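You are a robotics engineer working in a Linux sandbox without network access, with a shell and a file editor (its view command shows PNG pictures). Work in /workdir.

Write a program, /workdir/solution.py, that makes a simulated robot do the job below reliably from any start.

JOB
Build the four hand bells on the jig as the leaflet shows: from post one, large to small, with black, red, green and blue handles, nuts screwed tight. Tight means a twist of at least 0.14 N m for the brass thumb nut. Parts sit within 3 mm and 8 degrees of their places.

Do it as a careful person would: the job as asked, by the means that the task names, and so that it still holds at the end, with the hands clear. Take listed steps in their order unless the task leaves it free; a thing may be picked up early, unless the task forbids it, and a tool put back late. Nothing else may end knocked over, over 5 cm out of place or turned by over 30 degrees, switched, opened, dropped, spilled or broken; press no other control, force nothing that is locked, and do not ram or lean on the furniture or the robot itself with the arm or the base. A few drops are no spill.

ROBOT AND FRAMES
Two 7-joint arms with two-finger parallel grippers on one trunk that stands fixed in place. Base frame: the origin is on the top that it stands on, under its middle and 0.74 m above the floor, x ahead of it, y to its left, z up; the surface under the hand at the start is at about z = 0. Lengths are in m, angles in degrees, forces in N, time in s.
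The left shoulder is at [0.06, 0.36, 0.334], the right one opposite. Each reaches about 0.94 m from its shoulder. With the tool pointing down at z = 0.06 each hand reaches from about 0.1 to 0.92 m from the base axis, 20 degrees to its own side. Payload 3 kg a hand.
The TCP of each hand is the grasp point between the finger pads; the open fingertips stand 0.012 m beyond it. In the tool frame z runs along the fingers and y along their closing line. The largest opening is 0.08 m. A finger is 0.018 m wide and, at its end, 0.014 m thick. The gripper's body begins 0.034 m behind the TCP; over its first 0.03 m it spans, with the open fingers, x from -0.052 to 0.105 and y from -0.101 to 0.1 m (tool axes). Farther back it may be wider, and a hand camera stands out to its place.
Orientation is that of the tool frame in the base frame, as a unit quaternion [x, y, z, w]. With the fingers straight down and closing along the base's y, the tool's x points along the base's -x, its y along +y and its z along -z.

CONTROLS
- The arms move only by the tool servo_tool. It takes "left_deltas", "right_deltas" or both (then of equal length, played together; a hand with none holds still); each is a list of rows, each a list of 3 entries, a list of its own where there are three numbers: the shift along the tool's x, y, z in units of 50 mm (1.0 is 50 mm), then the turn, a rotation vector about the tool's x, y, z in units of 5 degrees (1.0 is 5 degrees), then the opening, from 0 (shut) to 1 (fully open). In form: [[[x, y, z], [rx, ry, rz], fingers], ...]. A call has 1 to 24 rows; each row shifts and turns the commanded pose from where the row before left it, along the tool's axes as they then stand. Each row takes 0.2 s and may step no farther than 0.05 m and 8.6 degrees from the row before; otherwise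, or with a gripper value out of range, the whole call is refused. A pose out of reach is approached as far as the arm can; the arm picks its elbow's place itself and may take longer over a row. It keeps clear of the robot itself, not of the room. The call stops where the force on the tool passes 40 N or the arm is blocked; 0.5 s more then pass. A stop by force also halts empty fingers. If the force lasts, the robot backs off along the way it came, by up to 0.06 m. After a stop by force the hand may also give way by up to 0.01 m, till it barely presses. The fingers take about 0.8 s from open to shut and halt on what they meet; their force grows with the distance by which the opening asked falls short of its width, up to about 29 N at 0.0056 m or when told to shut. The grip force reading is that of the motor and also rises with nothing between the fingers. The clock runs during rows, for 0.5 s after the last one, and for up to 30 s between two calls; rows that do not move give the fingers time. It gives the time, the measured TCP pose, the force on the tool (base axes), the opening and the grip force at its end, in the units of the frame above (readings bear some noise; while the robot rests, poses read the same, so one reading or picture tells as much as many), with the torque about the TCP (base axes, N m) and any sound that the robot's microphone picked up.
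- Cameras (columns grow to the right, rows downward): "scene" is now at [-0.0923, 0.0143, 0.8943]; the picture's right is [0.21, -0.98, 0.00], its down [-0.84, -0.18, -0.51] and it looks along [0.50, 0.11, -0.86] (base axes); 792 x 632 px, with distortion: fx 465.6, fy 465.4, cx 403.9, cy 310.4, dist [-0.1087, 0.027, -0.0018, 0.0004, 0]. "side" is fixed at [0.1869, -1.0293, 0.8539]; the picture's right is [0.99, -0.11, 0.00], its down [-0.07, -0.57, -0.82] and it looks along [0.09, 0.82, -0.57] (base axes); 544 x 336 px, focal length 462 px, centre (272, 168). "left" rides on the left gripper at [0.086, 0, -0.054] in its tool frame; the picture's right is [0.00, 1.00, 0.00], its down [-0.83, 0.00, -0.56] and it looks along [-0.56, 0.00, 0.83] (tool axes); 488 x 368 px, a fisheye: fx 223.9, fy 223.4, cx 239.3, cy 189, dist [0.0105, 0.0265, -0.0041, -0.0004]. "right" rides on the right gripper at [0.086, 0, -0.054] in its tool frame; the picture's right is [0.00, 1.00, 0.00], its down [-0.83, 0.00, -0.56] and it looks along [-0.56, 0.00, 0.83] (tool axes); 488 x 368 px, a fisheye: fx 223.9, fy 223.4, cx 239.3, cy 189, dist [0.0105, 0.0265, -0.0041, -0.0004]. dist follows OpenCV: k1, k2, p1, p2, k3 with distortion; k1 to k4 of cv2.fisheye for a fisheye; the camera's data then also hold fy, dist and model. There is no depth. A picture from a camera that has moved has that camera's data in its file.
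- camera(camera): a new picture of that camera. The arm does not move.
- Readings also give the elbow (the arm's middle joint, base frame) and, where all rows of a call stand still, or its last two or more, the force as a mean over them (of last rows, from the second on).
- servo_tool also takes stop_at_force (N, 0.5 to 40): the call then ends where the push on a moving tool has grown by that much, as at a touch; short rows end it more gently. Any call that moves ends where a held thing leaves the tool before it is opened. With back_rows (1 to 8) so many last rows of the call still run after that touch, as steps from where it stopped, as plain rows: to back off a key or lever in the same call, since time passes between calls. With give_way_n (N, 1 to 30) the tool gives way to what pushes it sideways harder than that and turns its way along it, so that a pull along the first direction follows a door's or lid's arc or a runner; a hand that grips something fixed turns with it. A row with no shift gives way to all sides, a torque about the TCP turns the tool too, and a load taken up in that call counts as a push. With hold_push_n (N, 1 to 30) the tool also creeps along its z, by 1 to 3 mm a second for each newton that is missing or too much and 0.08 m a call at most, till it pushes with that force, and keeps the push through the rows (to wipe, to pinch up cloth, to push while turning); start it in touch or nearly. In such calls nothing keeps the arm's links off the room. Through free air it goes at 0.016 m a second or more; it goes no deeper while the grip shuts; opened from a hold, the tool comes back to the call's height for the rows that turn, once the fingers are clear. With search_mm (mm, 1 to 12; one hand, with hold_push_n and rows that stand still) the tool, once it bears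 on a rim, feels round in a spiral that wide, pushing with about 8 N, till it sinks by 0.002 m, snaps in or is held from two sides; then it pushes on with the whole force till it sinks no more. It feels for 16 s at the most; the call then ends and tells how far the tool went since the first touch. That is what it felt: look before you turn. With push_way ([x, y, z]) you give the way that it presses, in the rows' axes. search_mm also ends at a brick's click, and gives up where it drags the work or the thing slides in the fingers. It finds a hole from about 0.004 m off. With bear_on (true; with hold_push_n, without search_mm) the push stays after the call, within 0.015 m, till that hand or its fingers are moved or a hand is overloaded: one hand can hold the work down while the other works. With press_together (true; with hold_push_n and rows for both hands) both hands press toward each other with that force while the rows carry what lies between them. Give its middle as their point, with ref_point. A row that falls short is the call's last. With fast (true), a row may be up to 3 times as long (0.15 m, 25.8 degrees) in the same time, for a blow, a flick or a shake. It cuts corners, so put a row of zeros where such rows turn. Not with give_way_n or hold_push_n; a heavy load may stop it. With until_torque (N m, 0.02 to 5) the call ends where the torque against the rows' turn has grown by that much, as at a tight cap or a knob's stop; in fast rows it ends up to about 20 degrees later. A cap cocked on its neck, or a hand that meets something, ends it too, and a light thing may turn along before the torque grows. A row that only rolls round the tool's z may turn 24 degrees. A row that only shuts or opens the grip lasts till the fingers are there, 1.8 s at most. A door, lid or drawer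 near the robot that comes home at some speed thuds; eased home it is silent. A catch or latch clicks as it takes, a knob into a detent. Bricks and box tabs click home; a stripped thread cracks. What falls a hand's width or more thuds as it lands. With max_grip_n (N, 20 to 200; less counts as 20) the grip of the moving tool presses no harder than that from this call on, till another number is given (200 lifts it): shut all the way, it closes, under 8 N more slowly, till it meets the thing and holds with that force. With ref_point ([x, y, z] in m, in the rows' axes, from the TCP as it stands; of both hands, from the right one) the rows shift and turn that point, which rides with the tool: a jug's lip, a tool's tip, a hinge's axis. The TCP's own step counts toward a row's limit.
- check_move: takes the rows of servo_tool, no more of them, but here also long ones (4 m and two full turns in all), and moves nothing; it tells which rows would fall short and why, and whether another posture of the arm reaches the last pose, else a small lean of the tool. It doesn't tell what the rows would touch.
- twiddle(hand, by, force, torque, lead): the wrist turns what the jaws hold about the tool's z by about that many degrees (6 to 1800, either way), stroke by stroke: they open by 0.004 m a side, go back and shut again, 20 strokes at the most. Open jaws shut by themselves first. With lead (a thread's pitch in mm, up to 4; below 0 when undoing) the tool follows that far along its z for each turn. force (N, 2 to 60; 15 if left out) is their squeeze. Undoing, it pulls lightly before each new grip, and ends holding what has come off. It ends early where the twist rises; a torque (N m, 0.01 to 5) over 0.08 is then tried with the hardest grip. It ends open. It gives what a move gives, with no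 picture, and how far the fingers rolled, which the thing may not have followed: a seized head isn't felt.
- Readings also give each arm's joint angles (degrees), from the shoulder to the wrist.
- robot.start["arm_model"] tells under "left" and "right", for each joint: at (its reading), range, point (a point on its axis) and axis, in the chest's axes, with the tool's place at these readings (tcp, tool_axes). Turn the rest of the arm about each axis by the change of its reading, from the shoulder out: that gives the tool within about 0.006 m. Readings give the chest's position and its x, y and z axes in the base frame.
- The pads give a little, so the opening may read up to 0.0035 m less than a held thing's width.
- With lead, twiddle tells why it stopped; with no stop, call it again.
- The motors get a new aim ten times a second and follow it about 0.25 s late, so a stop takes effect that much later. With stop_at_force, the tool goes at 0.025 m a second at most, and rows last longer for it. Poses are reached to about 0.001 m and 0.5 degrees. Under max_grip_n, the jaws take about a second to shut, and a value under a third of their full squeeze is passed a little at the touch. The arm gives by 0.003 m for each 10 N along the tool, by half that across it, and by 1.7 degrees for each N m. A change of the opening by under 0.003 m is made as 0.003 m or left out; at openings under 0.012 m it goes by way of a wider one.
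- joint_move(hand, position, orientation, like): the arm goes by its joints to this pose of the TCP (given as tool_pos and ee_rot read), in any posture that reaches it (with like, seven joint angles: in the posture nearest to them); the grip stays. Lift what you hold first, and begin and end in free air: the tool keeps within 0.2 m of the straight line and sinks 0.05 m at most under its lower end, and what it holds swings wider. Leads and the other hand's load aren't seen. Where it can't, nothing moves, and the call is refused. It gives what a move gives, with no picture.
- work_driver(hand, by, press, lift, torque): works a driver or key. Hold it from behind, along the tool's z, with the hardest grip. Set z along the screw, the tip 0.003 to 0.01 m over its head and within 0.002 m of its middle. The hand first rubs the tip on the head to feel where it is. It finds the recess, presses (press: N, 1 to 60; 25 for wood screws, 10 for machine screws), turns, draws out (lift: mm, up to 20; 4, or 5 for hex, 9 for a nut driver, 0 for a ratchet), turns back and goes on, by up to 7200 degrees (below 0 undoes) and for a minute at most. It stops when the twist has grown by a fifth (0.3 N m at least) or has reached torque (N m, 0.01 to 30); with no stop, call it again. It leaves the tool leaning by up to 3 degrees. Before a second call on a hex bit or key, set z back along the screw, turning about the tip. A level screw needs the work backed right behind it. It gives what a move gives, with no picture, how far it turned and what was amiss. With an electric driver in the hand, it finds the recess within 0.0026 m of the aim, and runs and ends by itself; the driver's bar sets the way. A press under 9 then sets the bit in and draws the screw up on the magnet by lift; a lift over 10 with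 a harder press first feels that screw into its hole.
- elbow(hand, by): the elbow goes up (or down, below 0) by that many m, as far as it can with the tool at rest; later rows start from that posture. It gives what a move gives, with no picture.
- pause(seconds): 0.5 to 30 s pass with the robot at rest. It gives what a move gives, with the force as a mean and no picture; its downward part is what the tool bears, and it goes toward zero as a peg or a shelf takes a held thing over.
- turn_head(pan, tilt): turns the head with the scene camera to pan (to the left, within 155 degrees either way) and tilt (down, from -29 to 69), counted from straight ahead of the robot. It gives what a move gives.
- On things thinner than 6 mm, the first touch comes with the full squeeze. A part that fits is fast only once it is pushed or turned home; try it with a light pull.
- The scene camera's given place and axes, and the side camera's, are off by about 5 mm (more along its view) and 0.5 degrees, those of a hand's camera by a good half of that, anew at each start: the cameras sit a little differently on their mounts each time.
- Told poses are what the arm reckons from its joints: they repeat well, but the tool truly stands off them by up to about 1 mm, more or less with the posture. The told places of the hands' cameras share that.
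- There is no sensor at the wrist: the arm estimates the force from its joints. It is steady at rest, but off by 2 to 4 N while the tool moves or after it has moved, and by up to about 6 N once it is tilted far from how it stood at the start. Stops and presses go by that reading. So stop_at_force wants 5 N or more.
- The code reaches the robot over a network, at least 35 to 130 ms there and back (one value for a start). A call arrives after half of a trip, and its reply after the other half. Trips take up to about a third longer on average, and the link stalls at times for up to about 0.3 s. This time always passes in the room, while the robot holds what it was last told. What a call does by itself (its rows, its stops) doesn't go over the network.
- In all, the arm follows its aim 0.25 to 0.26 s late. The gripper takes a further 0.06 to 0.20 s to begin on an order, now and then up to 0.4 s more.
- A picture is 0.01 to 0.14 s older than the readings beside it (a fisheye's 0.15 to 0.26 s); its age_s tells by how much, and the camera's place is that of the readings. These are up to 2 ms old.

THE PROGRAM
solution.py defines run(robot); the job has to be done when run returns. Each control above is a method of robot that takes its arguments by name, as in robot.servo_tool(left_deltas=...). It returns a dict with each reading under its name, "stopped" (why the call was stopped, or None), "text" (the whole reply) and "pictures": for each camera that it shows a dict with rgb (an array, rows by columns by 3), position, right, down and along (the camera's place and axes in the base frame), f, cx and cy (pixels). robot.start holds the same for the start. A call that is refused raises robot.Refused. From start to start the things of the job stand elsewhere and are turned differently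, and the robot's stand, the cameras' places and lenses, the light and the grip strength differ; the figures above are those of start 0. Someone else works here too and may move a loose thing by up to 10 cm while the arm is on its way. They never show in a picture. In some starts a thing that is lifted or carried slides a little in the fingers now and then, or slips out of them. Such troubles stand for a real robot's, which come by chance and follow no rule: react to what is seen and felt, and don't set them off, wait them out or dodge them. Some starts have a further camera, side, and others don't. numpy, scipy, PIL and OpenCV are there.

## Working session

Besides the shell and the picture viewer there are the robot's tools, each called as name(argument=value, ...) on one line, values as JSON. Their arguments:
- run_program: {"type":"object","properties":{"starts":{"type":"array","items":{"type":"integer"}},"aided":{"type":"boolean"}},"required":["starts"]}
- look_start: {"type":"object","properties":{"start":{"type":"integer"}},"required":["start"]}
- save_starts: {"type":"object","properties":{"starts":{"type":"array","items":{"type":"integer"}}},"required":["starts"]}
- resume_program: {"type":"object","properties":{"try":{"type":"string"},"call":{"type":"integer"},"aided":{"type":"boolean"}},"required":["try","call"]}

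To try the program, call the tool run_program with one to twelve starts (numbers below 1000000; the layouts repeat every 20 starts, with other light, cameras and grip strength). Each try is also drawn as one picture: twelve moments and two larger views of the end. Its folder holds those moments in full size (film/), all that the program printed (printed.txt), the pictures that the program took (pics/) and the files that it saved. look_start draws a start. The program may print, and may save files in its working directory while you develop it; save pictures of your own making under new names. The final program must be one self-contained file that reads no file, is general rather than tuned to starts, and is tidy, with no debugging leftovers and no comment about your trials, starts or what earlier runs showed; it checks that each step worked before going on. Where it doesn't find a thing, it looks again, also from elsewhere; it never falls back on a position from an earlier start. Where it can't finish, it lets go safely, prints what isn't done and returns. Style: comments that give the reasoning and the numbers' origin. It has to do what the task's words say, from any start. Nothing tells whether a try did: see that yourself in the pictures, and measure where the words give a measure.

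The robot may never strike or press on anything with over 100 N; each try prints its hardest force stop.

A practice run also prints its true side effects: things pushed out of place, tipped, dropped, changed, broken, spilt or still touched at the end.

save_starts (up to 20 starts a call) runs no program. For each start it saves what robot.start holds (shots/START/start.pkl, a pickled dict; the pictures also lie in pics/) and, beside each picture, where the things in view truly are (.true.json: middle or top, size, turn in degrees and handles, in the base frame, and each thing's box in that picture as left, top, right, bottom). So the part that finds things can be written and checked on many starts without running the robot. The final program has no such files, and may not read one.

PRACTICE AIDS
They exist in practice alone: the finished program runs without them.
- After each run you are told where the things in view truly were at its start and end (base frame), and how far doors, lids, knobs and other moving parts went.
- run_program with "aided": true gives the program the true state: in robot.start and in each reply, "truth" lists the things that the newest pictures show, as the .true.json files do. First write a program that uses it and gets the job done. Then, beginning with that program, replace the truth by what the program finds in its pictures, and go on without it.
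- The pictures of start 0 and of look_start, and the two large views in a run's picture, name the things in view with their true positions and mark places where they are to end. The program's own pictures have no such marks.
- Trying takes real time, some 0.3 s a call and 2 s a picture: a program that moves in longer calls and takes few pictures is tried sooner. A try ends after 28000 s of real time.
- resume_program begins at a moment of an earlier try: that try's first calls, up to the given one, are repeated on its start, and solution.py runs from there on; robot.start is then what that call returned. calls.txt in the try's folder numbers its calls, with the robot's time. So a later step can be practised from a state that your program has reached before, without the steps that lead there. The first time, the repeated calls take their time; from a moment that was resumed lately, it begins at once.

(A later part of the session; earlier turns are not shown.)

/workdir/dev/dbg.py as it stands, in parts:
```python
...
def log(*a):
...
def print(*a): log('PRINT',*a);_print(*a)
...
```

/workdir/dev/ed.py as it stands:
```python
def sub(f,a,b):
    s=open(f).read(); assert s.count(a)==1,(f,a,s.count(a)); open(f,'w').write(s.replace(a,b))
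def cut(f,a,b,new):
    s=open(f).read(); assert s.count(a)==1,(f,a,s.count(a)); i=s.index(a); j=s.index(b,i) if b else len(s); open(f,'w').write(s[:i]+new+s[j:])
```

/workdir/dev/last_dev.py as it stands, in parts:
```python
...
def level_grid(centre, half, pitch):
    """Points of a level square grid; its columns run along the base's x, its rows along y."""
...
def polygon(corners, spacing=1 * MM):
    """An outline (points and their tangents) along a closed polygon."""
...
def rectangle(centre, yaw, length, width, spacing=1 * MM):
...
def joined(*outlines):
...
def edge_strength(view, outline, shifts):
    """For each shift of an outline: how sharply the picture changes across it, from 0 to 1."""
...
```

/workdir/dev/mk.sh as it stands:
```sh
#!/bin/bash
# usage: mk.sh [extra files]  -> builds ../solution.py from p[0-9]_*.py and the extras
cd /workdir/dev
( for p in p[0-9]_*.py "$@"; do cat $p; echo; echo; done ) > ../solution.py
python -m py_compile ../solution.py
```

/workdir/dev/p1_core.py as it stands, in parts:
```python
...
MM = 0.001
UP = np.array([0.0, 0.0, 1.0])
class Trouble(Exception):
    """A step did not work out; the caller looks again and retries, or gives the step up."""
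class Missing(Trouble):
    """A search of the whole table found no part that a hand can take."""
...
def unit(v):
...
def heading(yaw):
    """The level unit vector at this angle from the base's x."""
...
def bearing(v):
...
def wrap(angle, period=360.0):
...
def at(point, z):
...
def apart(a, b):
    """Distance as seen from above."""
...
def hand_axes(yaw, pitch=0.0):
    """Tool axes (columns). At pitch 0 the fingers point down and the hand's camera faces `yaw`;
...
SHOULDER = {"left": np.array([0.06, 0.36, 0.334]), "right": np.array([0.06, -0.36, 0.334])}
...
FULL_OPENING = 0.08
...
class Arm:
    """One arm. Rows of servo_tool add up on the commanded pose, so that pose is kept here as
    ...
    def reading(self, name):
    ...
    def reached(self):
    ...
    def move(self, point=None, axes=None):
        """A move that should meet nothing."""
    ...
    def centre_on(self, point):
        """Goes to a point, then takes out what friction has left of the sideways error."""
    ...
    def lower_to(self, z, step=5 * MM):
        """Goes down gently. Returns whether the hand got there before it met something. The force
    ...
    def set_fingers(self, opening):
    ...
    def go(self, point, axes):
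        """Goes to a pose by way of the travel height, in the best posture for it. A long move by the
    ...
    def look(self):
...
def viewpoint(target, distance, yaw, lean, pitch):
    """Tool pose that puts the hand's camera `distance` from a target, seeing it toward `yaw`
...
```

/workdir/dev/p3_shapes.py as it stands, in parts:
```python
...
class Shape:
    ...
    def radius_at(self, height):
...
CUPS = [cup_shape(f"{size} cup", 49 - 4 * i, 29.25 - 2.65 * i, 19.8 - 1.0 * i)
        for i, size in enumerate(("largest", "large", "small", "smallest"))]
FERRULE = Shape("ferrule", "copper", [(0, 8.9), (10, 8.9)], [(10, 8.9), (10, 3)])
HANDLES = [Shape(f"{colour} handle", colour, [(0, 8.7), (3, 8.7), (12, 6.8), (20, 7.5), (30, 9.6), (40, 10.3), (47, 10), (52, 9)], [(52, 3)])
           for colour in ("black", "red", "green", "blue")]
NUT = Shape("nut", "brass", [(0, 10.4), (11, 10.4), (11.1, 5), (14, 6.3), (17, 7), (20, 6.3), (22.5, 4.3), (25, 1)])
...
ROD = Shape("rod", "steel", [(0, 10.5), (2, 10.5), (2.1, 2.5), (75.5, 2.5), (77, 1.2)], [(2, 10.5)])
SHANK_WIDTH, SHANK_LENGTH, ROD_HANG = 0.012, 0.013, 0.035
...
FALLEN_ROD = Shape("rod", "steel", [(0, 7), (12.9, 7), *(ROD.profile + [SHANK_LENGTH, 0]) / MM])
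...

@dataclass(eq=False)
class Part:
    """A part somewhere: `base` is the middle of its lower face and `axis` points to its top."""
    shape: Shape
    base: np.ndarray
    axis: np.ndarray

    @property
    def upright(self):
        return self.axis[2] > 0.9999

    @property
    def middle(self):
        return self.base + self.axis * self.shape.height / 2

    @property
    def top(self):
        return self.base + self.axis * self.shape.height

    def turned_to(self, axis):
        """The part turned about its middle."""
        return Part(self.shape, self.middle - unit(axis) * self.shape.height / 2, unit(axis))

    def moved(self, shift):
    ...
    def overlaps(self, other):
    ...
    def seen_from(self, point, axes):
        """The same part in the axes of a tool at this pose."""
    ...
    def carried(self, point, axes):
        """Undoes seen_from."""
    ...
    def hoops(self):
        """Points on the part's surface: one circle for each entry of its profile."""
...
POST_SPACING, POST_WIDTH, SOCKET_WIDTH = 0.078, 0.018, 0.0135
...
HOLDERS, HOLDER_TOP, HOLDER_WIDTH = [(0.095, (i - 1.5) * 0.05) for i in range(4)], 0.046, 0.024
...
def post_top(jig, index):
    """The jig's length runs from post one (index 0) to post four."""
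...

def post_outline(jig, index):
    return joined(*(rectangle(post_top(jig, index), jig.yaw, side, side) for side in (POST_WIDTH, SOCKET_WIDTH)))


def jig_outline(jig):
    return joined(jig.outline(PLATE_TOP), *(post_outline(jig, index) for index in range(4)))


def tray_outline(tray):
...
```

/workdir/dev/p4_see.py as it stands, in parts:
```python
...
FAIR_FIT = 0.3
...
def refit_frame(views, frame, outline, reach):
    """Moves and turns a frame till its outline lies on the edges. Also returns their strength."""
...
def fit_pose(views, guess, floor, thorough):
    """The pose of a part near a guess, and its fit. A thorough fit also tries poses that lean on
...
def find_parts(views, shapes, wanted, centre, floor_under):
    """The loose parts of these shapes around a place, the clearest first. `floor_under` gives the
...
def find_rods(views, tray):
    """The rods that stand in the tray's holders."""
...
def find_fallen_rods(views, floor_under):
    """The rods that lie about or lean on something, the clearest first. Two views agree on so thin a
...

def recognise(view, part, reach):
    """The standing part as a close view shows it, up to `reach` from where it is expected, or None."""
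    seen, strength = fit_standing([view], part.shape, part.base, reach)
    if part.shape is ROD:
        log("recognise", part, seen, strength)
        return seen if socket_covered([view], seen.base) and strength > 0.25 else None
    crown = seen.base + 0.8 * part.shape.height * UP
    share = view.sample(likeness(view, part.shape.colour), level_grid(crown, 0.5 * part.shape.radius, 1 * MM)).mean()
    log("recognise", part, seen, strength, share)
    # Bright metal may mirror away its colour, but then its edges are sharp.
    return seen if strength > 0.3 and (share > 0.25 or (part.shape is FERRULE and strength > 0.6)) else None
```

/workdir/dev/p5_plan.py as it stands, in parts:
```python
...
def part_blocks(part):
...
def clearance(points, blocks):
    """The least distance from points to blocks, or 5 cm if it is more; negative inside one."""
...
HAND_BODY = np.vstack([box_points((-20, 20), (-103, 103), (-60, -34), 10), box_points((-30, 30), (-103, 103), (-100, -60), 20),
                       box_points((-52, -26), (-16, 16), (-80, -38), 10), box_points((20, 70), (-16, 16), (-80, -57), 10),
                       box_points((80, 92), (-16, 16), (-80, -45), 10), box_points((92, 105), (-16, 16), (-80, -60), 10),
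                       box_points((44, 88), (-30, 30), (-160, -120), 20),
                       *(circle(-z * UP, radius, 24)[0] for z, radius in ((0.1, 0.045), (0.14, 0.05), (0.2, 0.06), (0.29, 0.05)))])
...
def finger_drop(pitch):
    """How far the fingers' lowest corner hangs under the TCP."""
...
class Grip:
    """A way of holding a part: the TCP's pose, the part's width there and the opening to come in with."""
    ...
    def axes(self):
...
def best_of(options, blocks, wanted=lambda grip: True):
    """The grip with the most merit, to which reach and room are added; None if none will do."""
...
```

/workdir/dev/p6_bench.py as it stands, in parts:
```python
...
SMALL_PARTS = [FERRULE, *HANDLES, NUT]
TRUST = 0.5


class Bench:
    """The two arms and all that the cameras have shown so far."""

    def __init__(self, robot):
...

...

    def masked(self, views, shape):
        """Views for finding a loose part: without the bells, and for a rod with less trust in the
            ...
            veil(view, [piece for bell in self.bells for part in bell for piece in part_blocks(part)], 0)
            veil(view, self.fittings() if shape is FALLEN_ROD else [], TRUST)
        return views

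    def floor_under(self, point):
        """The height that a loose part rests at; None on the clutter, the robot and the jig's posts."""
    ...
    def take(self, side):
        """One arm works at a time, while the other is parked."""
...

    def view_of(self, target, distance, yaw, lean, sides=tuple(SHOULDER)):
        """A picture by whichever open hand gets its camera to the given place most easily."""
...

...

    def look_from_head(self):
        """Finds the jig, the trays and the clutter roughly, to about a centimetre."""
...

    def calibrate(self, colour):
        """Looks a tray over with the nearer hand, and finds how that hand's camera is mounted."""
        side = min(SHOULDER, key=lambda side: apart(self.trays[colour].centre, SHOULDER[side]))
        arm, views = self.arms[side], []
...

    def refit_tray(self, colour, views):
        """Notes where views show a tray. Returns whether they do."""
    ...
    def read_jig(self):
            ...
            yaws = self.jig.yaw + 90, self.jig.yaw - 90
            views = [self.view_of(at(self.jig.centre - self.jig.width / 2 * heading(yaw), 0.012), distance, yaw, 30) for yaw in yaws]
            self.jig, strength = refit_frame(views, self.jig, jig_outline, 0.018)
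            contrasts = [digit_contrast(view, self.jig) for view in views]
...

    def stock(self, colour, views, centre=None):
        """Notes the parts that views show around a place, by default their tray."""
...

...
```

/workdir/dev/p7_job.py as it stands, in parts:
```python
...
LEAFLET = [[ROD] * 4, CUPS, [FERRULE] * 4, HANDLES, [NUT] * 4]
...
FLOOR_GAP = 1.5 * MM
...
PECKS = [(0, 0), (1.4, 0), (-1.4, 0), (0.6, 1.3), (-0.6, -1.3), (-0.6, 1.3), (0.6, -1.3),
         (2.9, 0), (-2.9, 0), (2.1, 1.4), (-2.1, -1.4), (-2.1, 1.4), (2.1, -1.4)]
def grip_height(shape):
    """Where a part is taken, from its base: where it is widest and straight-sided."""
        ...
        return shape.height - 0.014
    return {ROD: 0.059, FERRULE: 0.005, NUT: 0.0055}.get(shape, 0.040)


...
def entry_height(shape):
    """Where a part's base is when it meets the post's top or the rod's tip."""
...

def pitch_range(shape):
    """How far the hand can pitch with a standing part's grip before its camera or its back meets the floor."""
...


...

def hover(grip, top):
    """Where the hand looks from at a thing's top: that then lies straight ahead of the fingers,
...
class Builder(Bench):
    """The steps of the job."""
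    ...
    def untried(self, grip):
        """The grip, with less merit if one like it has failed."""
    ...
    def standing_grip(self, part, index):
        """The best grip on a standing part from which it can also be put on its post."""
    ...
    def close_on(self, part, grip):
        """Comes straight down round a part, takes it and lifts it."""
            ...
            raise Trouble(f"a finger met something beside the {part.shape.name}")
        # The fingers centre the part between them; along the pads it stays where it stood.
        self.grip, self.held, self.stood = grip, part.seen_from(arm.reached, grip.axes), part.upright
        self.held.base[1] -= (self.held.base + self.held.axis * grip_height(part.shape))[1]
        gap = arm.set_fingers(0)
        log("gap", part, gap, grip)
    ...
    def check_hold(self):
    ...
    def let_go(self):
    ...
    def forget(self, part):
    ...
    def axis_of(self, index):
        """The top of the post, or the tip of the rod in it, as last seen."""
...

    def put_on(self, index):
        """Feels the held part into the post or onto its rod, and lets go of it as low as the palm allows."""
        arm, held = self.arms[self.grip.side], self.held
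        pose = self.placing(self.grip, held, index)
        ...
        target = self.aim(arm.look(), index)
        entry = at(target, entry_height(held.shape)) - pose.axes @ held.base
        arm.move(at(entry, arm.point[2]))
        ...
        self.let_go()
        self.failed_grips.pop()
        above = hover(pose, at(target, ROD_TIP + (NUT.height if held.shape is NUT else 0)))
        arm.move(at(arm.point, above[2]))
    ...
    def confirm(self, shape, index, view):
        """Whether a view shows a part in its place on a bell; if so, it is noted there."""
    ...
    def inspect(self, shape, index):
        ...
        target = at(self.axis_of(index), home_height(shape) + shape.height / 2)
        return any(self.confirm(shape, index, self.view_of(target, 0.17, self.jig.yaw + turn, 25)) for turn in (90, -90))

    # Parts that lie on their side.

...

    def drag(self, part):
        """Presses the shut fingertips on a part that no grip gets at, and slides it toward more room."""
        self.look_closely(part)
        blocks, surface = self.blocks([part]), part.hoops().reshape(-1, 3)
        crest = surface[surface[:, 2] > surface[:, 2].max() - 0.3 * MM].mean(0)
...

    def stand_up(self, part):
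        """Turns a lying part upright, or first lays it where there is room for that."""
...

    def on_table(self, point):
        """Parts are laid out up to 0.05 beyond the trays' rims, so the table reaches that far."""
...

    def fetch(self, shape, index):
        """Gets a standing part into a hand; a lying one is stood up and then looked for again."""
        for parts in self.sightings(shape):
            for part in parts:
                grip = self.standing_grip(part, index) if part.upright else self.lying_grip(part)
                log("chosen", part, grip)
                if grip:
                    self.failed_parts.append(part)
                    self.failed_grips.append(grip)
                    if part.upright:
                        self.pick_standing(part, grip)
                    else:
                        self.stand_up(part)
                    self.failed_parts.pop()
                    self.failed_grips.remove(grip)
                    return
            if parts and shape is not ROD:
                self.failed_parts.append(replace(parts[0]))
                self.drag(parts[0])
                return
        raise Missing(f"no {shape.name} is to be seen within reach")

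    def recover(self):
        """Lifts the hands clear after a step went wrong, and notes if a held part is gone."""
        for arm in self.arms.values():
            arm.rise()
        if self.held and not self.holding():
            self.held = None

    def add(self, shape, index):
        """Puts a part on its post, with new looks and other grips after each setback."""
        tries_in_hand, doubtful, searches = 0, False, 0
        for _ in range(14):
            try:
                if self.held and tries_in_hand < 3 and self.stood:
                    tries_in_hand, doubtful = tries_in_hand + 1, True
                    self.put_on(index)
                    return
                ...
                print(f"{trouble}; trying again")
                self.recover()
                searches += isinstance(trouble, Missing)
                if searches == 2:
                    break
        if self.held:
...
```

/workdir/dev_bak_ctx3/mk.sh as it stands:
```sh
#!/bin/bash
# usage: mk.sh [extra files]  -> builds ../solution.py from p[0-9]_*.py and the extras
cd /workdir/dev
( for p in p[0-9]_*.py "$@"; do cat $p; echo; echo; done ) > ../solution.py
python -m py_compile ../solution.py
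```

```bash
cd /workdir/dev; python - <<'E'
from ed import *
# ---- p3
f='p3_shapes.py'
sub(f,'''    @property
    def upright(self):
        return self.axis[2] > 0.9999
''','''    @property
    def tilt(self):
        return math.degrees(math.acos(np.clip(self.axis[2], -1, 1)))

    @property
    def upright(self):
        return self.tilt < 0.5
''')
sub(f,'''def post_outline(jig, index):
    return joined(*(rectangle(post_top(jig, index), jig.yaw, side, side) for side in (POST_WIDTH, SOCKET_WIDTH)))
''','''def post_outline(jig, index):
    return joined(*(rectangle(post_top(jig, index), jig.yaw, side, side) for side in (POST_WIDTH, SOCKET_WIDTH)))


def holders_outline(tray):
    return joined(*(rectangle(tray.point(*place, HOLDER_TOP), tray.yaw, side, side)
                    for place in HOLDERS for side in (HOLDER_WIDTH, SOCKET_WIDTH)))
''')
sub(f,'''@dataclass(eq=False)
class Part:''','''def shank_outline(view, base, yaw):
    """The edges that a level view shows of a hanging rod's shank, which ends at `base`, and of its collar."""
    ways = [heading(yaw + 45 + 90 * i) for i in range(4)]
    ways.remove(min(ways, key=lambda way: way @ (view.eye - base))) if False else None
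    corners = sorted((base + SHANK_WIDTH / math.sqrt(2) * way for way in ways), key=lambda corner: apart(corner, view.eye))
    rim = 10.5 * MM * heading(bearing(base - view.eye) + 90)
    collar = base + SHANK_LENGTH * UP + np.array([rim, -rim, 2 * MM * UP - rim, 2 * MM * UP + rim])
    return joined(polygon(collar), *(polygon(np.array([corner, corner + SHANK_LENGTH * UP])) for corner in corners[:3]),
                  *(polygon(np.array([corners[0], corner]), 2 * MM) for corner in corners[1:3]))


@dataclass(eq=False)
class Part:''')
sub(f,'''    ways = [heading(yaw + 45 + 90 * i) for i in range(4)]
    ways.remove(min(ways, key=lambda way: way @ (view.eye - base))) if False else None
    corners = sorted((base + SHANK_WIDTH / math.sqrt(2) * way for way in ways), key=lambda corner: apart(corner, view.eye))
''','''    corners = sorted((base + SHANK_WIDTH / math.sqrt(2) * heading(yaw + turn) for turn in range(45, 360, 90)),
                     key=lambda corner: apart(corner, view.eye))
''')
# ---- p4
f='p4_see.py'
sub(f,'def recognise(','''def fit_shank(view, base):
    """Where the shank of a held, hanging rod ends, near `base`; how it is turned; and the strength of its edges."""
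    ahead = bearing(base - view.eye)
    offsets = np.array(list(product(np.arange(-3, 3.1, 1), np.arange(-1.5, 1.6, 0.3), np.arange(-6, 6.1, 0.4)))) * MM
    shifts = offsets @ [heading(ahead), heading(ahead + 90), UP]
    yaws = np.arange(0, 90, 3)
    strength = np.array([edge_strength(view, shank_outline(view, base, yaw), shifts) for yaw in yaws])
    yaw, shift = np.unravel_index(strength.argmax(), strength.shape)
    return base + shifts[shift], yaws[yaw], strength.max()


def recognise(''')
# ---- p6
f='p6_bench.py'
sub(f,'TRUST = 0.5\n','');sub(f,'else [], TRUST)','else [], 0.5)')
cut(f,'    def view_of(','    def look_from_head','''    def views_of(self, target, distance, ways, sides=tuple(SHOULDER)):
        """Yields a picture of a place for each way (yaw, lean) of seeing it that an open hand can get to."""
        for yaw, lean in ways:
            options = []
            for side, turn, pitch in product(sides, range(-60, 61, 15), range(0, 46, 9)):
                point, _ = viewpoint(target, distance, yaw + turn, lean, pitch)
                # The optical axis leans 34 degrees at pitch 0; the lower part of the picture shows the hand.
                off_centre = abs(lean + pitch - 25)
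                options.append(Grip(side, point, yaw + turn, pitch, FULL_OPENING, FULL_OPENING,
                                    -abs(turn) - 2 * off_centre - 20 * self.arms[side].parked))
            if pose := best_of(options, self.blocks()):
                arm = self.take(pose.side)
                arm.opening = FULL_OPENING
                arm.go(pose.point, pose.axes)
                yield arm.look()

    def overview(self, centre, distance=0.28):
        """Two pictures from above, from places apart, so that heights show and highlights move."""
        side = nearer_side(centre)
        radial = bearing(centre - SHOULDER[side])
        views = [view for way in (-1, 1) for view in self.views_of(
            at(centre + way * 0.04 * heading(radial + 90), 0), distance, [(radial + way * 25, 0)], [side])]
        if not views:
            raise Trouble(f"no hand gets a view of {np.round(centre, 2)}")
        return views

''')
sub(f,'''

class Bench:''','''

def nearer_side(point):
    return min(SHOULDER, key=lambda side: apart(point, SHOULDER[side]))


def tray_of(shape):
    return "card" if shape in SMALL_PARTS else "felt"


class Bench:''')
sub(f,'side = min(SHOULDER, key=lambda side: apart(self.trays[colour].centre, SHOULDER[side]))','side = nearer_side(self.trays[colour].centre)')
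sub(f,'''            views = [self.view_of(at(self.jig.centre - self.jig.width / 2 * heading(yaw), 0.012), distance, yaw, 30) for yaw in yaws]
''','''            views = [view for yaw in yaws for view in self.views_of(
                at(self.jig.centre - self.jig.width / 2 * heading(yaw), 0.012), distance, [(yaw, 30)])]
            if len(views) < 2:
                continue
''')
cut(f,'    def stock(',None,'''    def stock(self, colour, views, wanted=None):
        """Notes the parts that views show in and around a tray."""
        tray, placed = self.trays[colour], [part.shape for bell in self.bells for part in bell]
        shapes = [shape for shape in (CUPS if colour == "felt" else SMALL_PARTS)
                  if placed.count(shape) < (4 if shape in (FERRULE, NUT) else 1)]
        self.loose[colour] = find_parts(self.masked(views), shapes, wanted, tray.centre, self.floor_under)
        if colour == "felt":
            self.loose[colour] += find_rods(views, tray)

    def strays(self, shape, place):
        """The parts of a shape around a place that have not been seen by their tray."""
        views = self.overview(place, 0.26)
        if shape is ROD:
            return find_fallen_rods(self.masked(views, FALLEN_ROD), self.floor_under)
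        return [part for part in find_parts(self.masked(views), [shape], shape, place, self.floor_under)
                if not any(part.overlaps(other) for parts in self.loose.values() for other in parts)]

    def sightings(self, shape):
        """Yields lists of the loose parts of a shape: first those by their tray, then any others on the table."""
        colour = tray_of(shape)
        views = self.overview(self.trays[colour].centre)
        self.refit_tray(colour, views)
        self.stock(colour, views, shape)
        yield [part for part in self.loose[colour] if part.shape is shape]
        home = self.trays[colour].centre
        low, high = sorted(tray.centre[1] for tray in self.trays.values())
        places = [np.array([x, y, 0]) for x in (0.24, 0.46) for y in np.linspace(low - 0.2, high + 0.2, 6)]
        for place in [home] + sorted(places, key=lambda place: apart(place, home)):
            try:
                yield self.strays(shape, place)
            except Trouble as trouble:
                print(trouble)

    def look_closely(self, part):
        """Corrects a loose part's pose from three near views. Returns whether they show it."""
        radial = bearing(part.middle - SHOULDER[nearer_side(part.middle)])
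        views = list(self.views_of(part.middle, 0.17, [(radial, 0), (radial + 90, 28), (radial - 90, 28)]))
        if not views:
            return False
        seen, fit = fit_pose(self.masked(views, part.shape), part, self.floor_under(part.middle), True)
        log("closely", len(views), part, seen, fit)
        if fit < FAIR_FIT or self.floor_under(seen.middle) is None:
            return False
        part.base, part.axis = seen.base, seen.axis
        return True

    def failures_at(self, part):
        return sum(apart(part.middle, old.middle) < 0.008 and old.shape is part.shape for old in self.failed_parts)
''')
sub(f,'def masked(self, views, shape):','def masked(self, views, shape=None):')
# ---- p7
f='p7_job.py'
sub(f,'{ROD: 0.059, FERRULE','{ROD: 0.059, FALLEN_ROD: 0.040, FERRULE')
cut(f,'def pitch_range','def hover','''def righting(held):
    """The hand's pitch that brings a held part most nearly upright, and the tilt that remains. The pitch
    is limited by where the hand's camera or its back meets the floor; a rod's shank must also face the camera."""
    limits = (-62, -45) if held.shape is FALLEN_ROD else (-45, 60) if grip_height(held.shape) > 0.03 else (-30, 45)
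    pitch = np.clip(math.degrees(math.atan2(held.axis[0], -held.axis[2])), *limits)
    return pitch, held.carried(np.zeros(3), hand_axes(0, pitch)).tilt


def safe_tilt(shape):
    """A part let go at this tilt falls back on its base: two thirds of the angle at which it would tip."""
    if shape is FALLEN_ROD:
        return 2
    return 6 if shape in HANDLES else 2 / 3 * math.degrees(math.atan2(shape.profile[0, 1], 0.45 * shape.height))


def pinched(part):
    """A part in tool axes, once the closing fingers have centred it and laid it along or across their pads."""
    if abs(part.axis[1]) > 0.7:
        return part.moved([0, -part.middle[1], 0])
    axis, height = unit(part.axis * [1, 0, 1]), grip_height(part.shape)
    return Part(part.shape, (part.base + height * part.axis) * [1, 0, 1] - height * axis, axis)


''')
sub(f,'''        # The fingers centre the part between them; along the pads it stays where it stood.
        self.grip, self.held, self.stood = grip, part.seen_from(arm.reached, grip.axes), part.upright
        self.held.base[1] -= (self.held.base + self.held.axis * grip_height(part.shape))[1]
''','''        self.grip, self.held, self.stood = grip, pinched(part.seen_from(arm.reached, grip.axes)), part.upright
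''')
cut(f,'''        entry = at(target, entry_height(held.shape))''','''        self.failed_grips.pop()
        above''','''        self.feel_on(pose, at(target, entry_height(held.shape)) - pose.axes @ held.base)
''')
sub(f,'''    def put_on(self, index):
        """Feels the held part into the post or onto its rod, and lets go of it as low as the palm allows."""
''','''    def feel_on(self, pose, entry):
        """Feels around the hand's place `entry` till the held part goes in or on, and lets go of it at the
        height of `pose`."""
        arm, shape = self.arms[pose.side], self.held.shape
        rod = shape in (ROD, FALLEN_ROD)
        # A socket's chamfer and a cup's crown lead in from twice as far as a plain bore does.
        scale = (1.6 if rod or shape in CUPS else 1.0) * MM
        clear = entry[2] + 4 * MM + rod * (ROD_HANG - SHANK_LENGTH)
        arm.move(at(entry, arm.point[2]))
        for count, (forward, sideways) in enumerate(PECKS):
            arm.centre_on(at(entry + scale * (forward * heading(pose.yaw) + sideways * heading(pose.yaw + 90)), clear))
            arm.lower_to(entry[2] - 7.5 * MM, step=2 * MM)
            self.check_hold()
            log("peck", count, (arm.reached - entry), arm.reading("finger_gap"))
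            if arm.reached[2] < entry[2] - 4 * MM:
                break
            arm.move(at(arm.point, clear))
        else:
            raise Trouble(f"the {shape.name} does not go in place")
        if arm.reached[2] > pose.point[2] + 1 * MM:
            arm.lower_to(pose.point[2] - 0.5 * MM)
        log("down", arm.reached - pose.point)
        if rod and arm.reached[2] > pose.point[2] + 5 * MM:
            raise Trouble("the rod does not go home")
        self.let_go()

    def put_on(self, index):
        """Puts the held part into the post or onto its rod, letting go of it as low as the palm allows."""
''')
sub(f,'''        return any(self.confirm(shape, index, self.view_of(target, 0.17, self.jig.yaw + turn, 25)) for turn in (90, -90))''',
'''        return any(self.confirm(shape, index, view) for view in self.views_of(target, 0.17, [(self.jig.yaw + turn, 25) for turn in (90, -90)]))''')
cut(f,'    # Parts that lie on their side.','    def drag(','''    # Parts that lie on their side or lean on something.

    def lying_grip(self, part):
        """The best grip on a part that does not stand: if there is room, one from which it can be stood up."""
        shape, floor, options = part.shape, self.floor_under(part.middle), []
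        for side, turn, pitch in product(SHOULDER, range(0, 360, 15), (45, 35, 25, 12, 0, -12, -22, -30)):
            yaw = bearing(part.axis) + turn
            skew = abs(part.axis @ heading(yaw + 90))
            if skew < 0.2:
                centre, width, ways = part.base + part.axis * grip_height(shape), 2 * shape.radius_at(grip_height(shape)), ((12, 0), (7, 0))
            elif skew > 0.97 and turn % 90 == 0 and shape in SMALL_PARTS:
                centre, width, ways = part.middle, shape.height, ((10, 0), (8, 3), (8, -3))
            else:
                continue
            # The hand draws back along its fingers till they clear the floor.
            back = max(0, floor + FLOOR_GAP + finger_drop(pitch) - centre[2]) / math.cos(math.radians(pitch))
            point = centre - back * hand_axes(yaw, pitch)[:, 2]
            tilt = righting(pinched(part.seen_from(point, hand_axes(yaw, pitch))))[1]
            merit = 200 - 2 * tilt - 100 * skew if tilt <= safe_tilt(shape) else -4 * back / MM - abs(pitch)
            options += [self.untried(Grip(side, point + shift * MM * heading(yaw), yaw, pitch, width, width + spare * MM,
                                          merit + spare - 20 * self.arms[side].parked)) for spare, shift in ways]
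        itself = np.array(part_blocks(part))
        return best_of(options, self.blocks([part]), lambda grip: clearance(grip.point + HAND_BODY @ grip.axes.T, itself) > 2 * MM)

''')
sub(f,'''        self.look_closely(part)
        blocks, surface''','''        blocks, surface''')
cut(f,'    def stand_up(','    def on_table','''    def stand_up(self, part, grip):
        """Turns a lying part upright, or first lays it where there is room for that."""
        rod = part.shape is FALLEN_ROD
        if rod:
            self.sight_holders()
        self.take(grip.side).go(grip.point + 0.07 * UP, grip.axes)
        self.close_on(part, grip)
        self.forget(part)
        if rod and righting(self.held)[1] <= safe_tilt(part.shape) and (pose := self.holder_pose(range(0, 360, 15))):
            self.rehouse(pose)
        else:
            self.set_down()

    def set_down(self):
        """Puts the held part on a free spot: upright if the hand can turn it so far, else lying with
        its top away from the arm, which is how it is stood up most easily."""
        grip, held, shape, blocks = self.grip, self.held, self.held.shape, self.blocks()
        arm, tray = self.arms[grip.side], self.trays[tray_of(shape)]
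        spots = [at(spot, self.floor_under(spot)) for spot in level_grid(tray.centre, 0.24, 0.02).reshape(-1, 3)
                 if self.floor_under(spot) is not None and self.on_table(spot)]

        def appeal(spot):
            room = clearance(spot[None], blocks) - shape.radius
            return min(room, 0.035) - 0.1 * apart(spot, tray.centre) - 0.3 * max(0, 0.4 - apart(spot, SHOULDER[grip.side]))

        tilts = {pitch: held.carried(np.zeros(3), hand_axes(0, pitch)).tilt for pitch in range(-50, 66, 5)}
        upright = [pitch for pitch in tilts if tilts[pitch] <= safe_tilt(shape) and shape is not FALLEN_ROD]
        flat = min(range(-45, 46, 5), key=lambda pitch: abs(tilts[pitch] - 90 - math.degrees(shape.dip)) + 0.1 * abs(pitch))
        options = []
        for spot, yaw, pitch in product(sorted(spots, key=appeal)[-16:], range(0, 360, 20), [flat, *upright]):
            part = held.carried(np.zeros(3), hand_axes(yaw, pitch))
            merit = 300 - 3 * part.tilt if pitch in upright else -abs(wrap(bearing(part.axis) - bearing(spot - SHOULDER[grip.side])))
            lift = max(-part.hoops()[..., 2].min(), finger_drop(pitch) + 0.5 * MM) + 0.5 * MM
            options.append(replace(grip, point=spot + lift * UP - at(part.middle, 0), yaw=yaw, pitch=pitch,
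                                   opening=grip.width + 0.012, merit=merit + 2000 * appeal(spot)))
        pose = best_of(options, blocks, lambda pose: clearance(held.carried(pose.point, pose.axes).hoops().reshape(-1, 3), blocks) > 3 * MM)
        log("set_down", pose, held.carried(pose.point, pose.axes) if pose else None)
        if pose is None:
            raise Trouble(f"there is no room to put the {shape.name} down")
        arm.go(pose.point + 0.05 * UP, pose.axes)
        self.check_hold()
        arm.lower_to(pose.point[2], step=3 * MM)
        self.let_go()
        arm.move(arm.point + 0.06 * UP)

    def sight_holders(self):
        """Corrects the place of the rods' holders from a near view."""
        tray = self.trays["felt"]
        middle = tray.point(HOLDERS[0][0], 0, HOLDER_TOP)
        for view in self.views_of(middle, 0.18, [(bearing(middle - SHOULDER[nearer_side(middle)]), 0)]):
            self.trays["felt"], strength = refit_frame([view], tray, holders_outline, 4.5 * MM)
            log("holders", self.trays["felt"].centre - tray.centre, self.trays["felt"].yaw - tray.yaw, strength)

    def holder_pose(self, yaws):
        """The hand's best pose for the held rod standing in an empty holder; None if there is none."""
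        pitch = righting(self.held)[0]
        tops = [self.trays["felt"].point(*place, HOLDER_TOP) for place in HOLDERS]
        options = [self.untried(replace(self.grip, point=top - SHANK_LENGTH * UP - hand_axes(yaw, pitch) @ self.held.base,
                                        yaw=yaw, pitch=pitch, merit=0.0))
                   for top, yaw in product(tops, yaws) if all(apart(top, other.base) > 0.01 for other in self.loose["felt"])]
        return best_of(options, self.blocks())

    def rehouse(self, pose):
        """Puts the held rod back into a holder, from which it can be taken like the others."""
        arm = self.arms[pose.side]
        arm.go(at(pose.point, 0.2), pose.axes)
        self.check_hold()
        expected = self.held.carried(arm.reached, pose.axes).base
        base, yaw, strength = fit_shank(arm.look(), expected)
        log("shank", pose, base - expected, yaw, strength)
        self.held = self.held.moved(pose.axes.T @ (base - expected))
        pose = self.holder_pose(pose.yaw + self.trays["felt"].yaw - yaw + np.arange(0, 360, 90))
        log("pose", pose)
        if pose is None:
            raise Trouble("the hand finds no room over the holders")
        arm.go(pose.point + 0.06 * UP, pose.axes)
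        self.feel_on(pose, pose.point + SHANK_LENGTH * UP)
        arm.rise()

''')
cut(f,'    def fetch(','    def recover','''    def fetch(self, shape, index):
        """Gets a standing part into a hand. One that lies is stood up, and one that is hemmed in is slid
        into the open; it then has to be fetched anew."""
        for count, parts in enumerate(self.sightings(shape)):
            hemmed_in = []
            log("sighted", count, *parts)
            for part in sorted(parts, key=lambda part: (self.failures_at(part), not part.upright)):
                if self.failures_at(part) >= 5:
                    continue
                doubtful = part.shape is not ROD and (count > 0 or not part.upright or self.failures_at(part))
                if doubtful and not self.look_closely(part):
                    self.failed_parts += [part] * 3
                    continue
                grip = self.standing_grip(part, index) if part.upright else self.lying_grip(part)
                log("chosen", part, grip)
                if grip is None:
                    hemmed_in += [part] * (part.shape is not ROD)
                    continue
                self.failed_parts.append(part)
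                self.failed_grips.append(grip)
                (self.pick_standing if part.upright else self.stand_up)(part, grip)
                self.failed_parts.remove(part)
                self.failed_grips.remove(grip)
                return
            if hemmed_in:
                self.failed_parts.append(hemmed_in[0])
                self.drag(hemmed_in[0])
                return
        raise Missing(f"no {shape.name} is to be seen within reach")

''')
sub(f,'for _ in range(14):','for _ in range(24):')
sub(f,'''                    tries_in_hand, doubtful = tries_in_hand + 1, True
''','''                    tries_in_hand += 1
''')
sub(f,'''                self.recover()
                searches +=''','''                self.recover()
                # A part that left the fingers over its post may have gone on it.
                doubtful |= tries_in_hand > 0 and apart(self.arms[self.grip.side].point, self.axis_of(index)) < 0.08
                searches +=''')
E
cat > drop.py <<'E'
# ---- development only: forced drops.  DROPS = {name fragment: [height or None for each pick]}
_rise=Arm.rise
_co=Builder.close_on
_plan={}
def _co2(self,part,grip):
    key=next((k for k in _plan if k in part.shape.name and _plan[k]),None)
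    z=_plan[key].pop(0) if key and part.upright else None
    if z is not None:
        def rise(arm):
            Arm.rise=_rise
            arm.move(at(arm.point,z));log('DROP',part,z);arm.set_fingers(grip.width+0.006);arm.set_fingers(0);_rise(arm)
        Arm.rise=rise
    try:_co(self,part,grip)
    finally: Arm.rise=_rise
Builder.close_on=_co2
E
cat > x.py <<'E'
_plan.update({'rod':[0.25,None,0.21,0.27]})
del LEAFLET[1:]
Builder.screw_down=lambda *a:None
E
./mk.sh dbg.py drop.py x.py; grep -n "view_of\|pitch_range\|without(" p?_*.py
```

```text
(no output)
```

run_program(starts=[0], aided=true)

```text
start 0: the program ran to its end; ended at 378 s after 258 calls; force stops 0; side effects: none; picture: runs/026_start0/film.png
truly, at the start (base frame, m): hand bell jig middle [0.295, 0.19, 0.035], turned -90.0 degrees; clapper rod middle [0.43, 0.57, 0.078], turned -90.0 degrees; bell cup middle [0.35, 0.447, 0.031], turned 90.0 degrees; copper ferrule middle [0.301, -0.051, 0.011], turned -50.0 degrees; black bell handle middle [0.232, -0.25, 0.026], turned 118.0 degrees; clapper rod middle [0.43, 0.52, 0.078], turned -90.0 degrees; bell cup middle [0.28, 0.526, 0.029], turned 17.0 degrees; copper ferrule middle [0.355, -0.078, 0.011], turned -146.0 degrees; red bell handle middle [0.41, -0.063, 0.032], turned -92.0 degrees; clapper rod middle [0.43, 0.47, 0.078], turned -90.0 degrees; bell cup middle [0.35, 0.543, 0.027], turned 90.0 degrees; copper ferrule middle [0.305, -0.131, 0.011], turned -7.0 degrees; green bell handle middle [0.369, -0.211, 0.032], turned 7.0 degrees; clapper rod middle [0.43, 0.42, 0.078], turned -90.0 degrees; bell cup middle [0.235, 0.421, 0.025], turned 58.0 degrees; copper ferrule middle [0.204, -0.189, 0.005],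 turned -171.0 degrees
truly, at the end (base frame, m): hand bell jig middle [0.295, 0.19, 0.035], turned -90.0 degrees; clapper rod middle [0.295, 0.073, 0.102], turned -91.0 degrees; bell cup middle [0.35, 0.447, 0.031], turned 90.0 degrees; copper ferrule middle [0.301, -0.051, 0.011], turned -50.0 degrees; black bell handle middle [0.232, -0.25, 0.026], turned 118.0 degrees; clapper rod middle [0.295, 0.151, 0.102], turned 180.0 degrees; bell cup middle [0.28, 0.526, 0.029], turned 17.0 degrees; copper ferrule middle [0.355, -0.078, 0.011], turned -146.0 degrees; red bell handle middle [0.41, -0.063, 0.032], turned -92.0 degrees; clapper rod middle [0.294, 0.307, 0.102], turned -90.0 degrees; bell cup middle [0.35, 0.543, 0.027], turned 90.0 degrees; copper ferrule middle [0.305, -0.131, 0.011], turned -7.0 degrees; green bell handle middle [0.369, -0.211, 0.032], turned 7.0 degrees; clapper rod middle [0.294, 0.229, 0.102], turned -180.0 degrees; bell cup middle [0.235, 0.421, 0.025], turned 58.0 degrees; copper ferrule middle [0.204, -0.189, 0.005], turned -171.0 degrees
the rod slipped out of the fingers; trying again
the rod slipped out of the fingers; trying again
the rod slipped out of the fingers; trying again
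Not done: the nut of bell 1 is not tight; the nut of bell 2 is not tight; the nut of bell 3 is not tight; the nut of bell 4 is not tight
```

```bash
cd /workdir/runs/026_start0; grep -av "STOP.*touch\|stock\|tray\|socket\|calibrate\|mounts\|recognise\|hover\| aim " log.txt | cut -c1-170 | head -70
```

```text
c59 p11 jig (294.0,190.5,0.0) -90.0000
c75 p13 sighted 0 rod@(428.7,421.2,46.0) rod@(428.2,470.4,46.0) rod@(429.1,519.6,46.0) rod@(430.9,570.2,46.0)
c75 p13 chosen rod@(428.7,421.2,46.0) <l (428.7,421.2,105.0) y270 p30 o12 m105>
c84 p14 gap rod@(429.2,420.0,46.0) 0.0047 <l (429.2,420.0,105.0) y270 p30 o12 m105>
c85 p14 DROP rod@(429.2,420.0,46.0) 0.2500
c86 p14 SOUND ['heard: thud']
c88 p14 PRINT the rod slipped out of the fingers; trying again
c95 p16 sighted 0 rod@(429.7,420.5,46.0) rod@(429.2,469.8,46.0) rod@(429.5,519.5,46.0) rod@(431.1,570.1,46.0)
c95 p16 chosen rod@(429.2,469.8,46.0) <l (429.2,469.8,105.0) y345 p30 o12 m86>
c104 p17 gap rod@(430.1,469.3,46.0) 0.0046 <l (430.1,469.3,105.0) y345 p30 o12 m86>
c105 p17 pose <l (294.3,307.4,128.5) y345 p30 o12 m117>
c113 p18 peck 0 (0.2,0.7,-7.7) 0.0046
c114 p18 down (0.7,-0.9,0.0)
c126 p21 sighted 0 rod@(429.2,420.6,46.0) rod@(429.4,519.5,46.0) rod@(430.9,570.1,46.0)
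c126 p21 chosen rod@(429.4,519.5,46.0) <l (429.4,519.5,105.0) y45 p-15 o12 m111>
c136 p22 gap rod@(430.2,520.0,46.0) 0.0046 <l (430.2,520.0,105.0) y45 p-15 o12 m111>
c137 p22 DROP rod@(430.2,520.0,46.0) 0.2100
c138 p22 SOUND ['heard: thud']
c140 p22 PRINT the rod slipped out of the fingers; trying again
c148 p24 sighted 0 rod@(431.3,418.3,46.0) rod@(429.6,520.3,46.0) rod@(431.0,570.2,46.0)
c148 p24 chosen rod@(431.0,570.2,46.0) <l (431.0,570.2,105.0) y30 p15 o12 m111>
c157 p25 gap rod@(429.3,569.5,46.0) 0.0047 <l (429.3,569.5,105.0) y30 p15 o12 m111>
c158 p25 DROP rod@(429.3,569.5,46.0) 0.2700
c159 p25 SOUND ['heard: thud']
c160 p25 PRINT the rod slipped out of the fingers; trying again
c167 p27 sighted 0 rod@(428.9,420.3,46.0) rod@(428.9,520.0,46.0) rod@(430.6,570.4,46.0)
c167 p27 chosen rod@(428.9,420.3,46.0) <l (428.9,420.3,105.0) y45 p15 o12 m111>
c176 p28 gap rod@(431.1,419.9,46.0) 0.0046 <l (431.1,419.9,105.0) y45 p15 o12 m111>
c177 p28 pose <l (294.2,229.3,128.6) y-45 p15 o12 m99>
c183 p29 peck 0 (0.3,0.7,-7.1) 0.0046
c184 p29 down (0.9,-1.5,0.0)
c197 p32 sighted 0 rod@(429.5,520.1,46.0) rod@(430.8,570.7,46.0)
c197 p32 chosen rod@(429.5,520.1,46.0) <l (429.5,520.1,105.0) y255 p0 o12 m117>
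c206 p33 gap rod@(429.2,519.9,46.0) 0.0046 <l (429.2,519.9,105.0) y255 p0 o12 m117>
c207 p33 pose <l (294.3,151.4,128.9) y165 p0 o12 m81>
c215 p34 peck 0 (-0.4,0.2,-8.0) 0.0046
c216 p34 down (1.4,-0.8,-0.2)
c229 p37 sighted 0 rod@(430.6,570.6,46.0)
c229 p37 chosen rod@(430.6,570.6,46.0) <l (430.6,570.6,105.0) y0 p0 o12 m117>
c238 p38 gap rod@(429.1,569.9,46.0) 0.0047 <l (429.1,569.9,105.0) y0 p0 o12 m117>
c239 p38 pose <l (294.2,73.5,128.5) y-0 p0 o12 m111>
c247 p39 peck 0 (0.1,0.0,-8.4) 0.0047
c248 p39 down (0.7,-1.4,-0.1)
c258 p40 PRINT Not done: the nut of bell 1 is not tight; the nut of bell 2 is not tight; the nut of bell 3 is not tight; the nut of bell 4 is not tight
c258 p40 cpu 58.4385
```

```bash
cd /workdir/dev; sed -i 's/arm.move(at(arm.point,z));log/arm.move(at(arm.point,z[0]));arm.move(arm.point+[z[1],z[2],0]);log/' drop.py
cat > x.py <<'E'
_plan.update({'rod':[(0.27,-0.02,-0.1),(0.27,-0.012,0.006),(0.25,-0.04,-0.18),(0.22,-0.12,-0.05)]})
del LEAFLET[1:]
Builder.screw_down=lambda *a:None
E
./mk.sh dbg.py drop.py x.py
cat > lg2.sh <<'E'
#!/bin/bash
grep -av "STOP.*touch\|stock\|tray\|socket\|calibrate\|mounts\|recognise\|hover\| aim \|SOUND\| down \| pose <\|sighted . *$" /workdir/runs/$1/log.txt | sed 's/\.[0-9]\([,)]\)/\1/g; s/; trying again//' | cut -c1-${2:-140}
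E
chmod +x lg2.sh
```

```text
(no output)
```

run_program(starts=[0], aided=true)

```text
start 0: the program ran to its end; ended at 3323 s after 1540 calls; force stops 0; side effects: none; picture: runs/027_start0/film.png
truly, at the start (base frame, m): hand bell jig middle [0.295, 0.19, 0.035], turned -90.0 degrees; clapper rod middle [0.43, 0.57, 0.078], turned -90.0 degrees; bell cup middle [0.35, 0.447, 0.031], turned 90.0 degrees; copper ferrule middle [0.301, -0.051, 0.011], turned -50.0 degrees; black bell handle middle [0.232, -0.25, 0.026], turned 118.0 degrees; clapper rod middle [0.43, 0.52, 0.078], turned -90.0 degrees; bell cup middle [0.28, 0.526, 0.029], turned 17.0 degrees; copper ferrule middle [0.355, -0.078, 0.011], turned -146.0 degrees; red bell handle middle [0.41, -0.063, 0.032], turned -92.0 degrees; clapper rod middle [0.43, 0.47, 0.078], turned -90.0 degrees; bell cup middle [0.35, 0.543, 0.027], turned 90.0 degrees; copper ferrule middle [0.305, -0.131, 0.011], turned -7.0 degrees; green bell handle middle [0.369, -0.211, 0.032], turned 7.0 degrees; clapper rod middle [0.43, 0.42, 0.078], turned -90.0 degrees; bell cup middle [0.235, 0.421, 0.025], turned 58.0 degrees; copper ferrule middle [0.204, -0.189, 0.005], turned -171.0 degrees
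truly, at the end (base frame, m): hand bell jig middle [0.295, 0.19, 0.035], turned -90.0 degrees; clapper rod middle [0.364, 0.476, 0.013], turned -111.0 degrees; bell cup middle [0.369, 0.43, 0.031], turned 94.0 degrees; copper ferrule middle [0.301, -0.051, 0.011], turned -50.0 degrees; black bell handle middle [0.232, -0.25, 0.026], turned 118.0 degrees; clapper rod middle [0.351, 0.342, 0.02], turned -89.0 degrees; bell cup middle [0.276, 0.542, 0.029], turned 17.0 degrees; copper ferrule middle [0.355, -0.078, 0.011], turned -146.0 degrees; red bell handle middle [0.41, -0.063, 0.032], turned -92.0 degrees; clapper rod middle [0.42, 0.464, 0.029], turned 46.0 degrees; bell cup middle [0.356, 0.546, 0.027], turned 91.0 degrees; copper ferrule middle [0.305, -0.131, 0.011], turned -7.0 degrees; green bell handle middle [0.369, -0.211, 0.032], turned 7.0 degrees; clapper rod middle [0.365, 0.317, 0.018], turned -172.0 degrees; bell cup middle [0.242, 0.422, 0.025], turned 58.0 degrees; copper ferrule middle [0.204, -0.189, 0.005], turned -171.0 degrees
the rod slipped out of the fingers; trying again
the rod slipped out of the fingers; trying again
the rod slipped out of the fingers; trying again
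the rod slipped out of the fingers; trying again
the fingers closed to 0.0 mm on the rod; trying again
the fingers closed to 0.0 mm on the rod; trying again
the rod is not where it was seen; trying again
the rod is not where it was seen; trying again
the fingertips missed the rod; trying again
the fingertips missed the rod; trying again
a finger met something beside the rod; trying again
the fingertips missed the rod; trying again
a finger met something beside the rod; trying again
the left arm fell short of [0.32  0.485 0.27 ]; trying again
Stopped: the left arm fell short of [0.32  0.485 0.27 ]
Stopped: the left arm fell short of [0.32  0.486 0.27 ]
Not done: bell 1 lacks: rod; bell 2 lacks: rod; bell 3 lacks: rod; bell 4 lacks: rod
```

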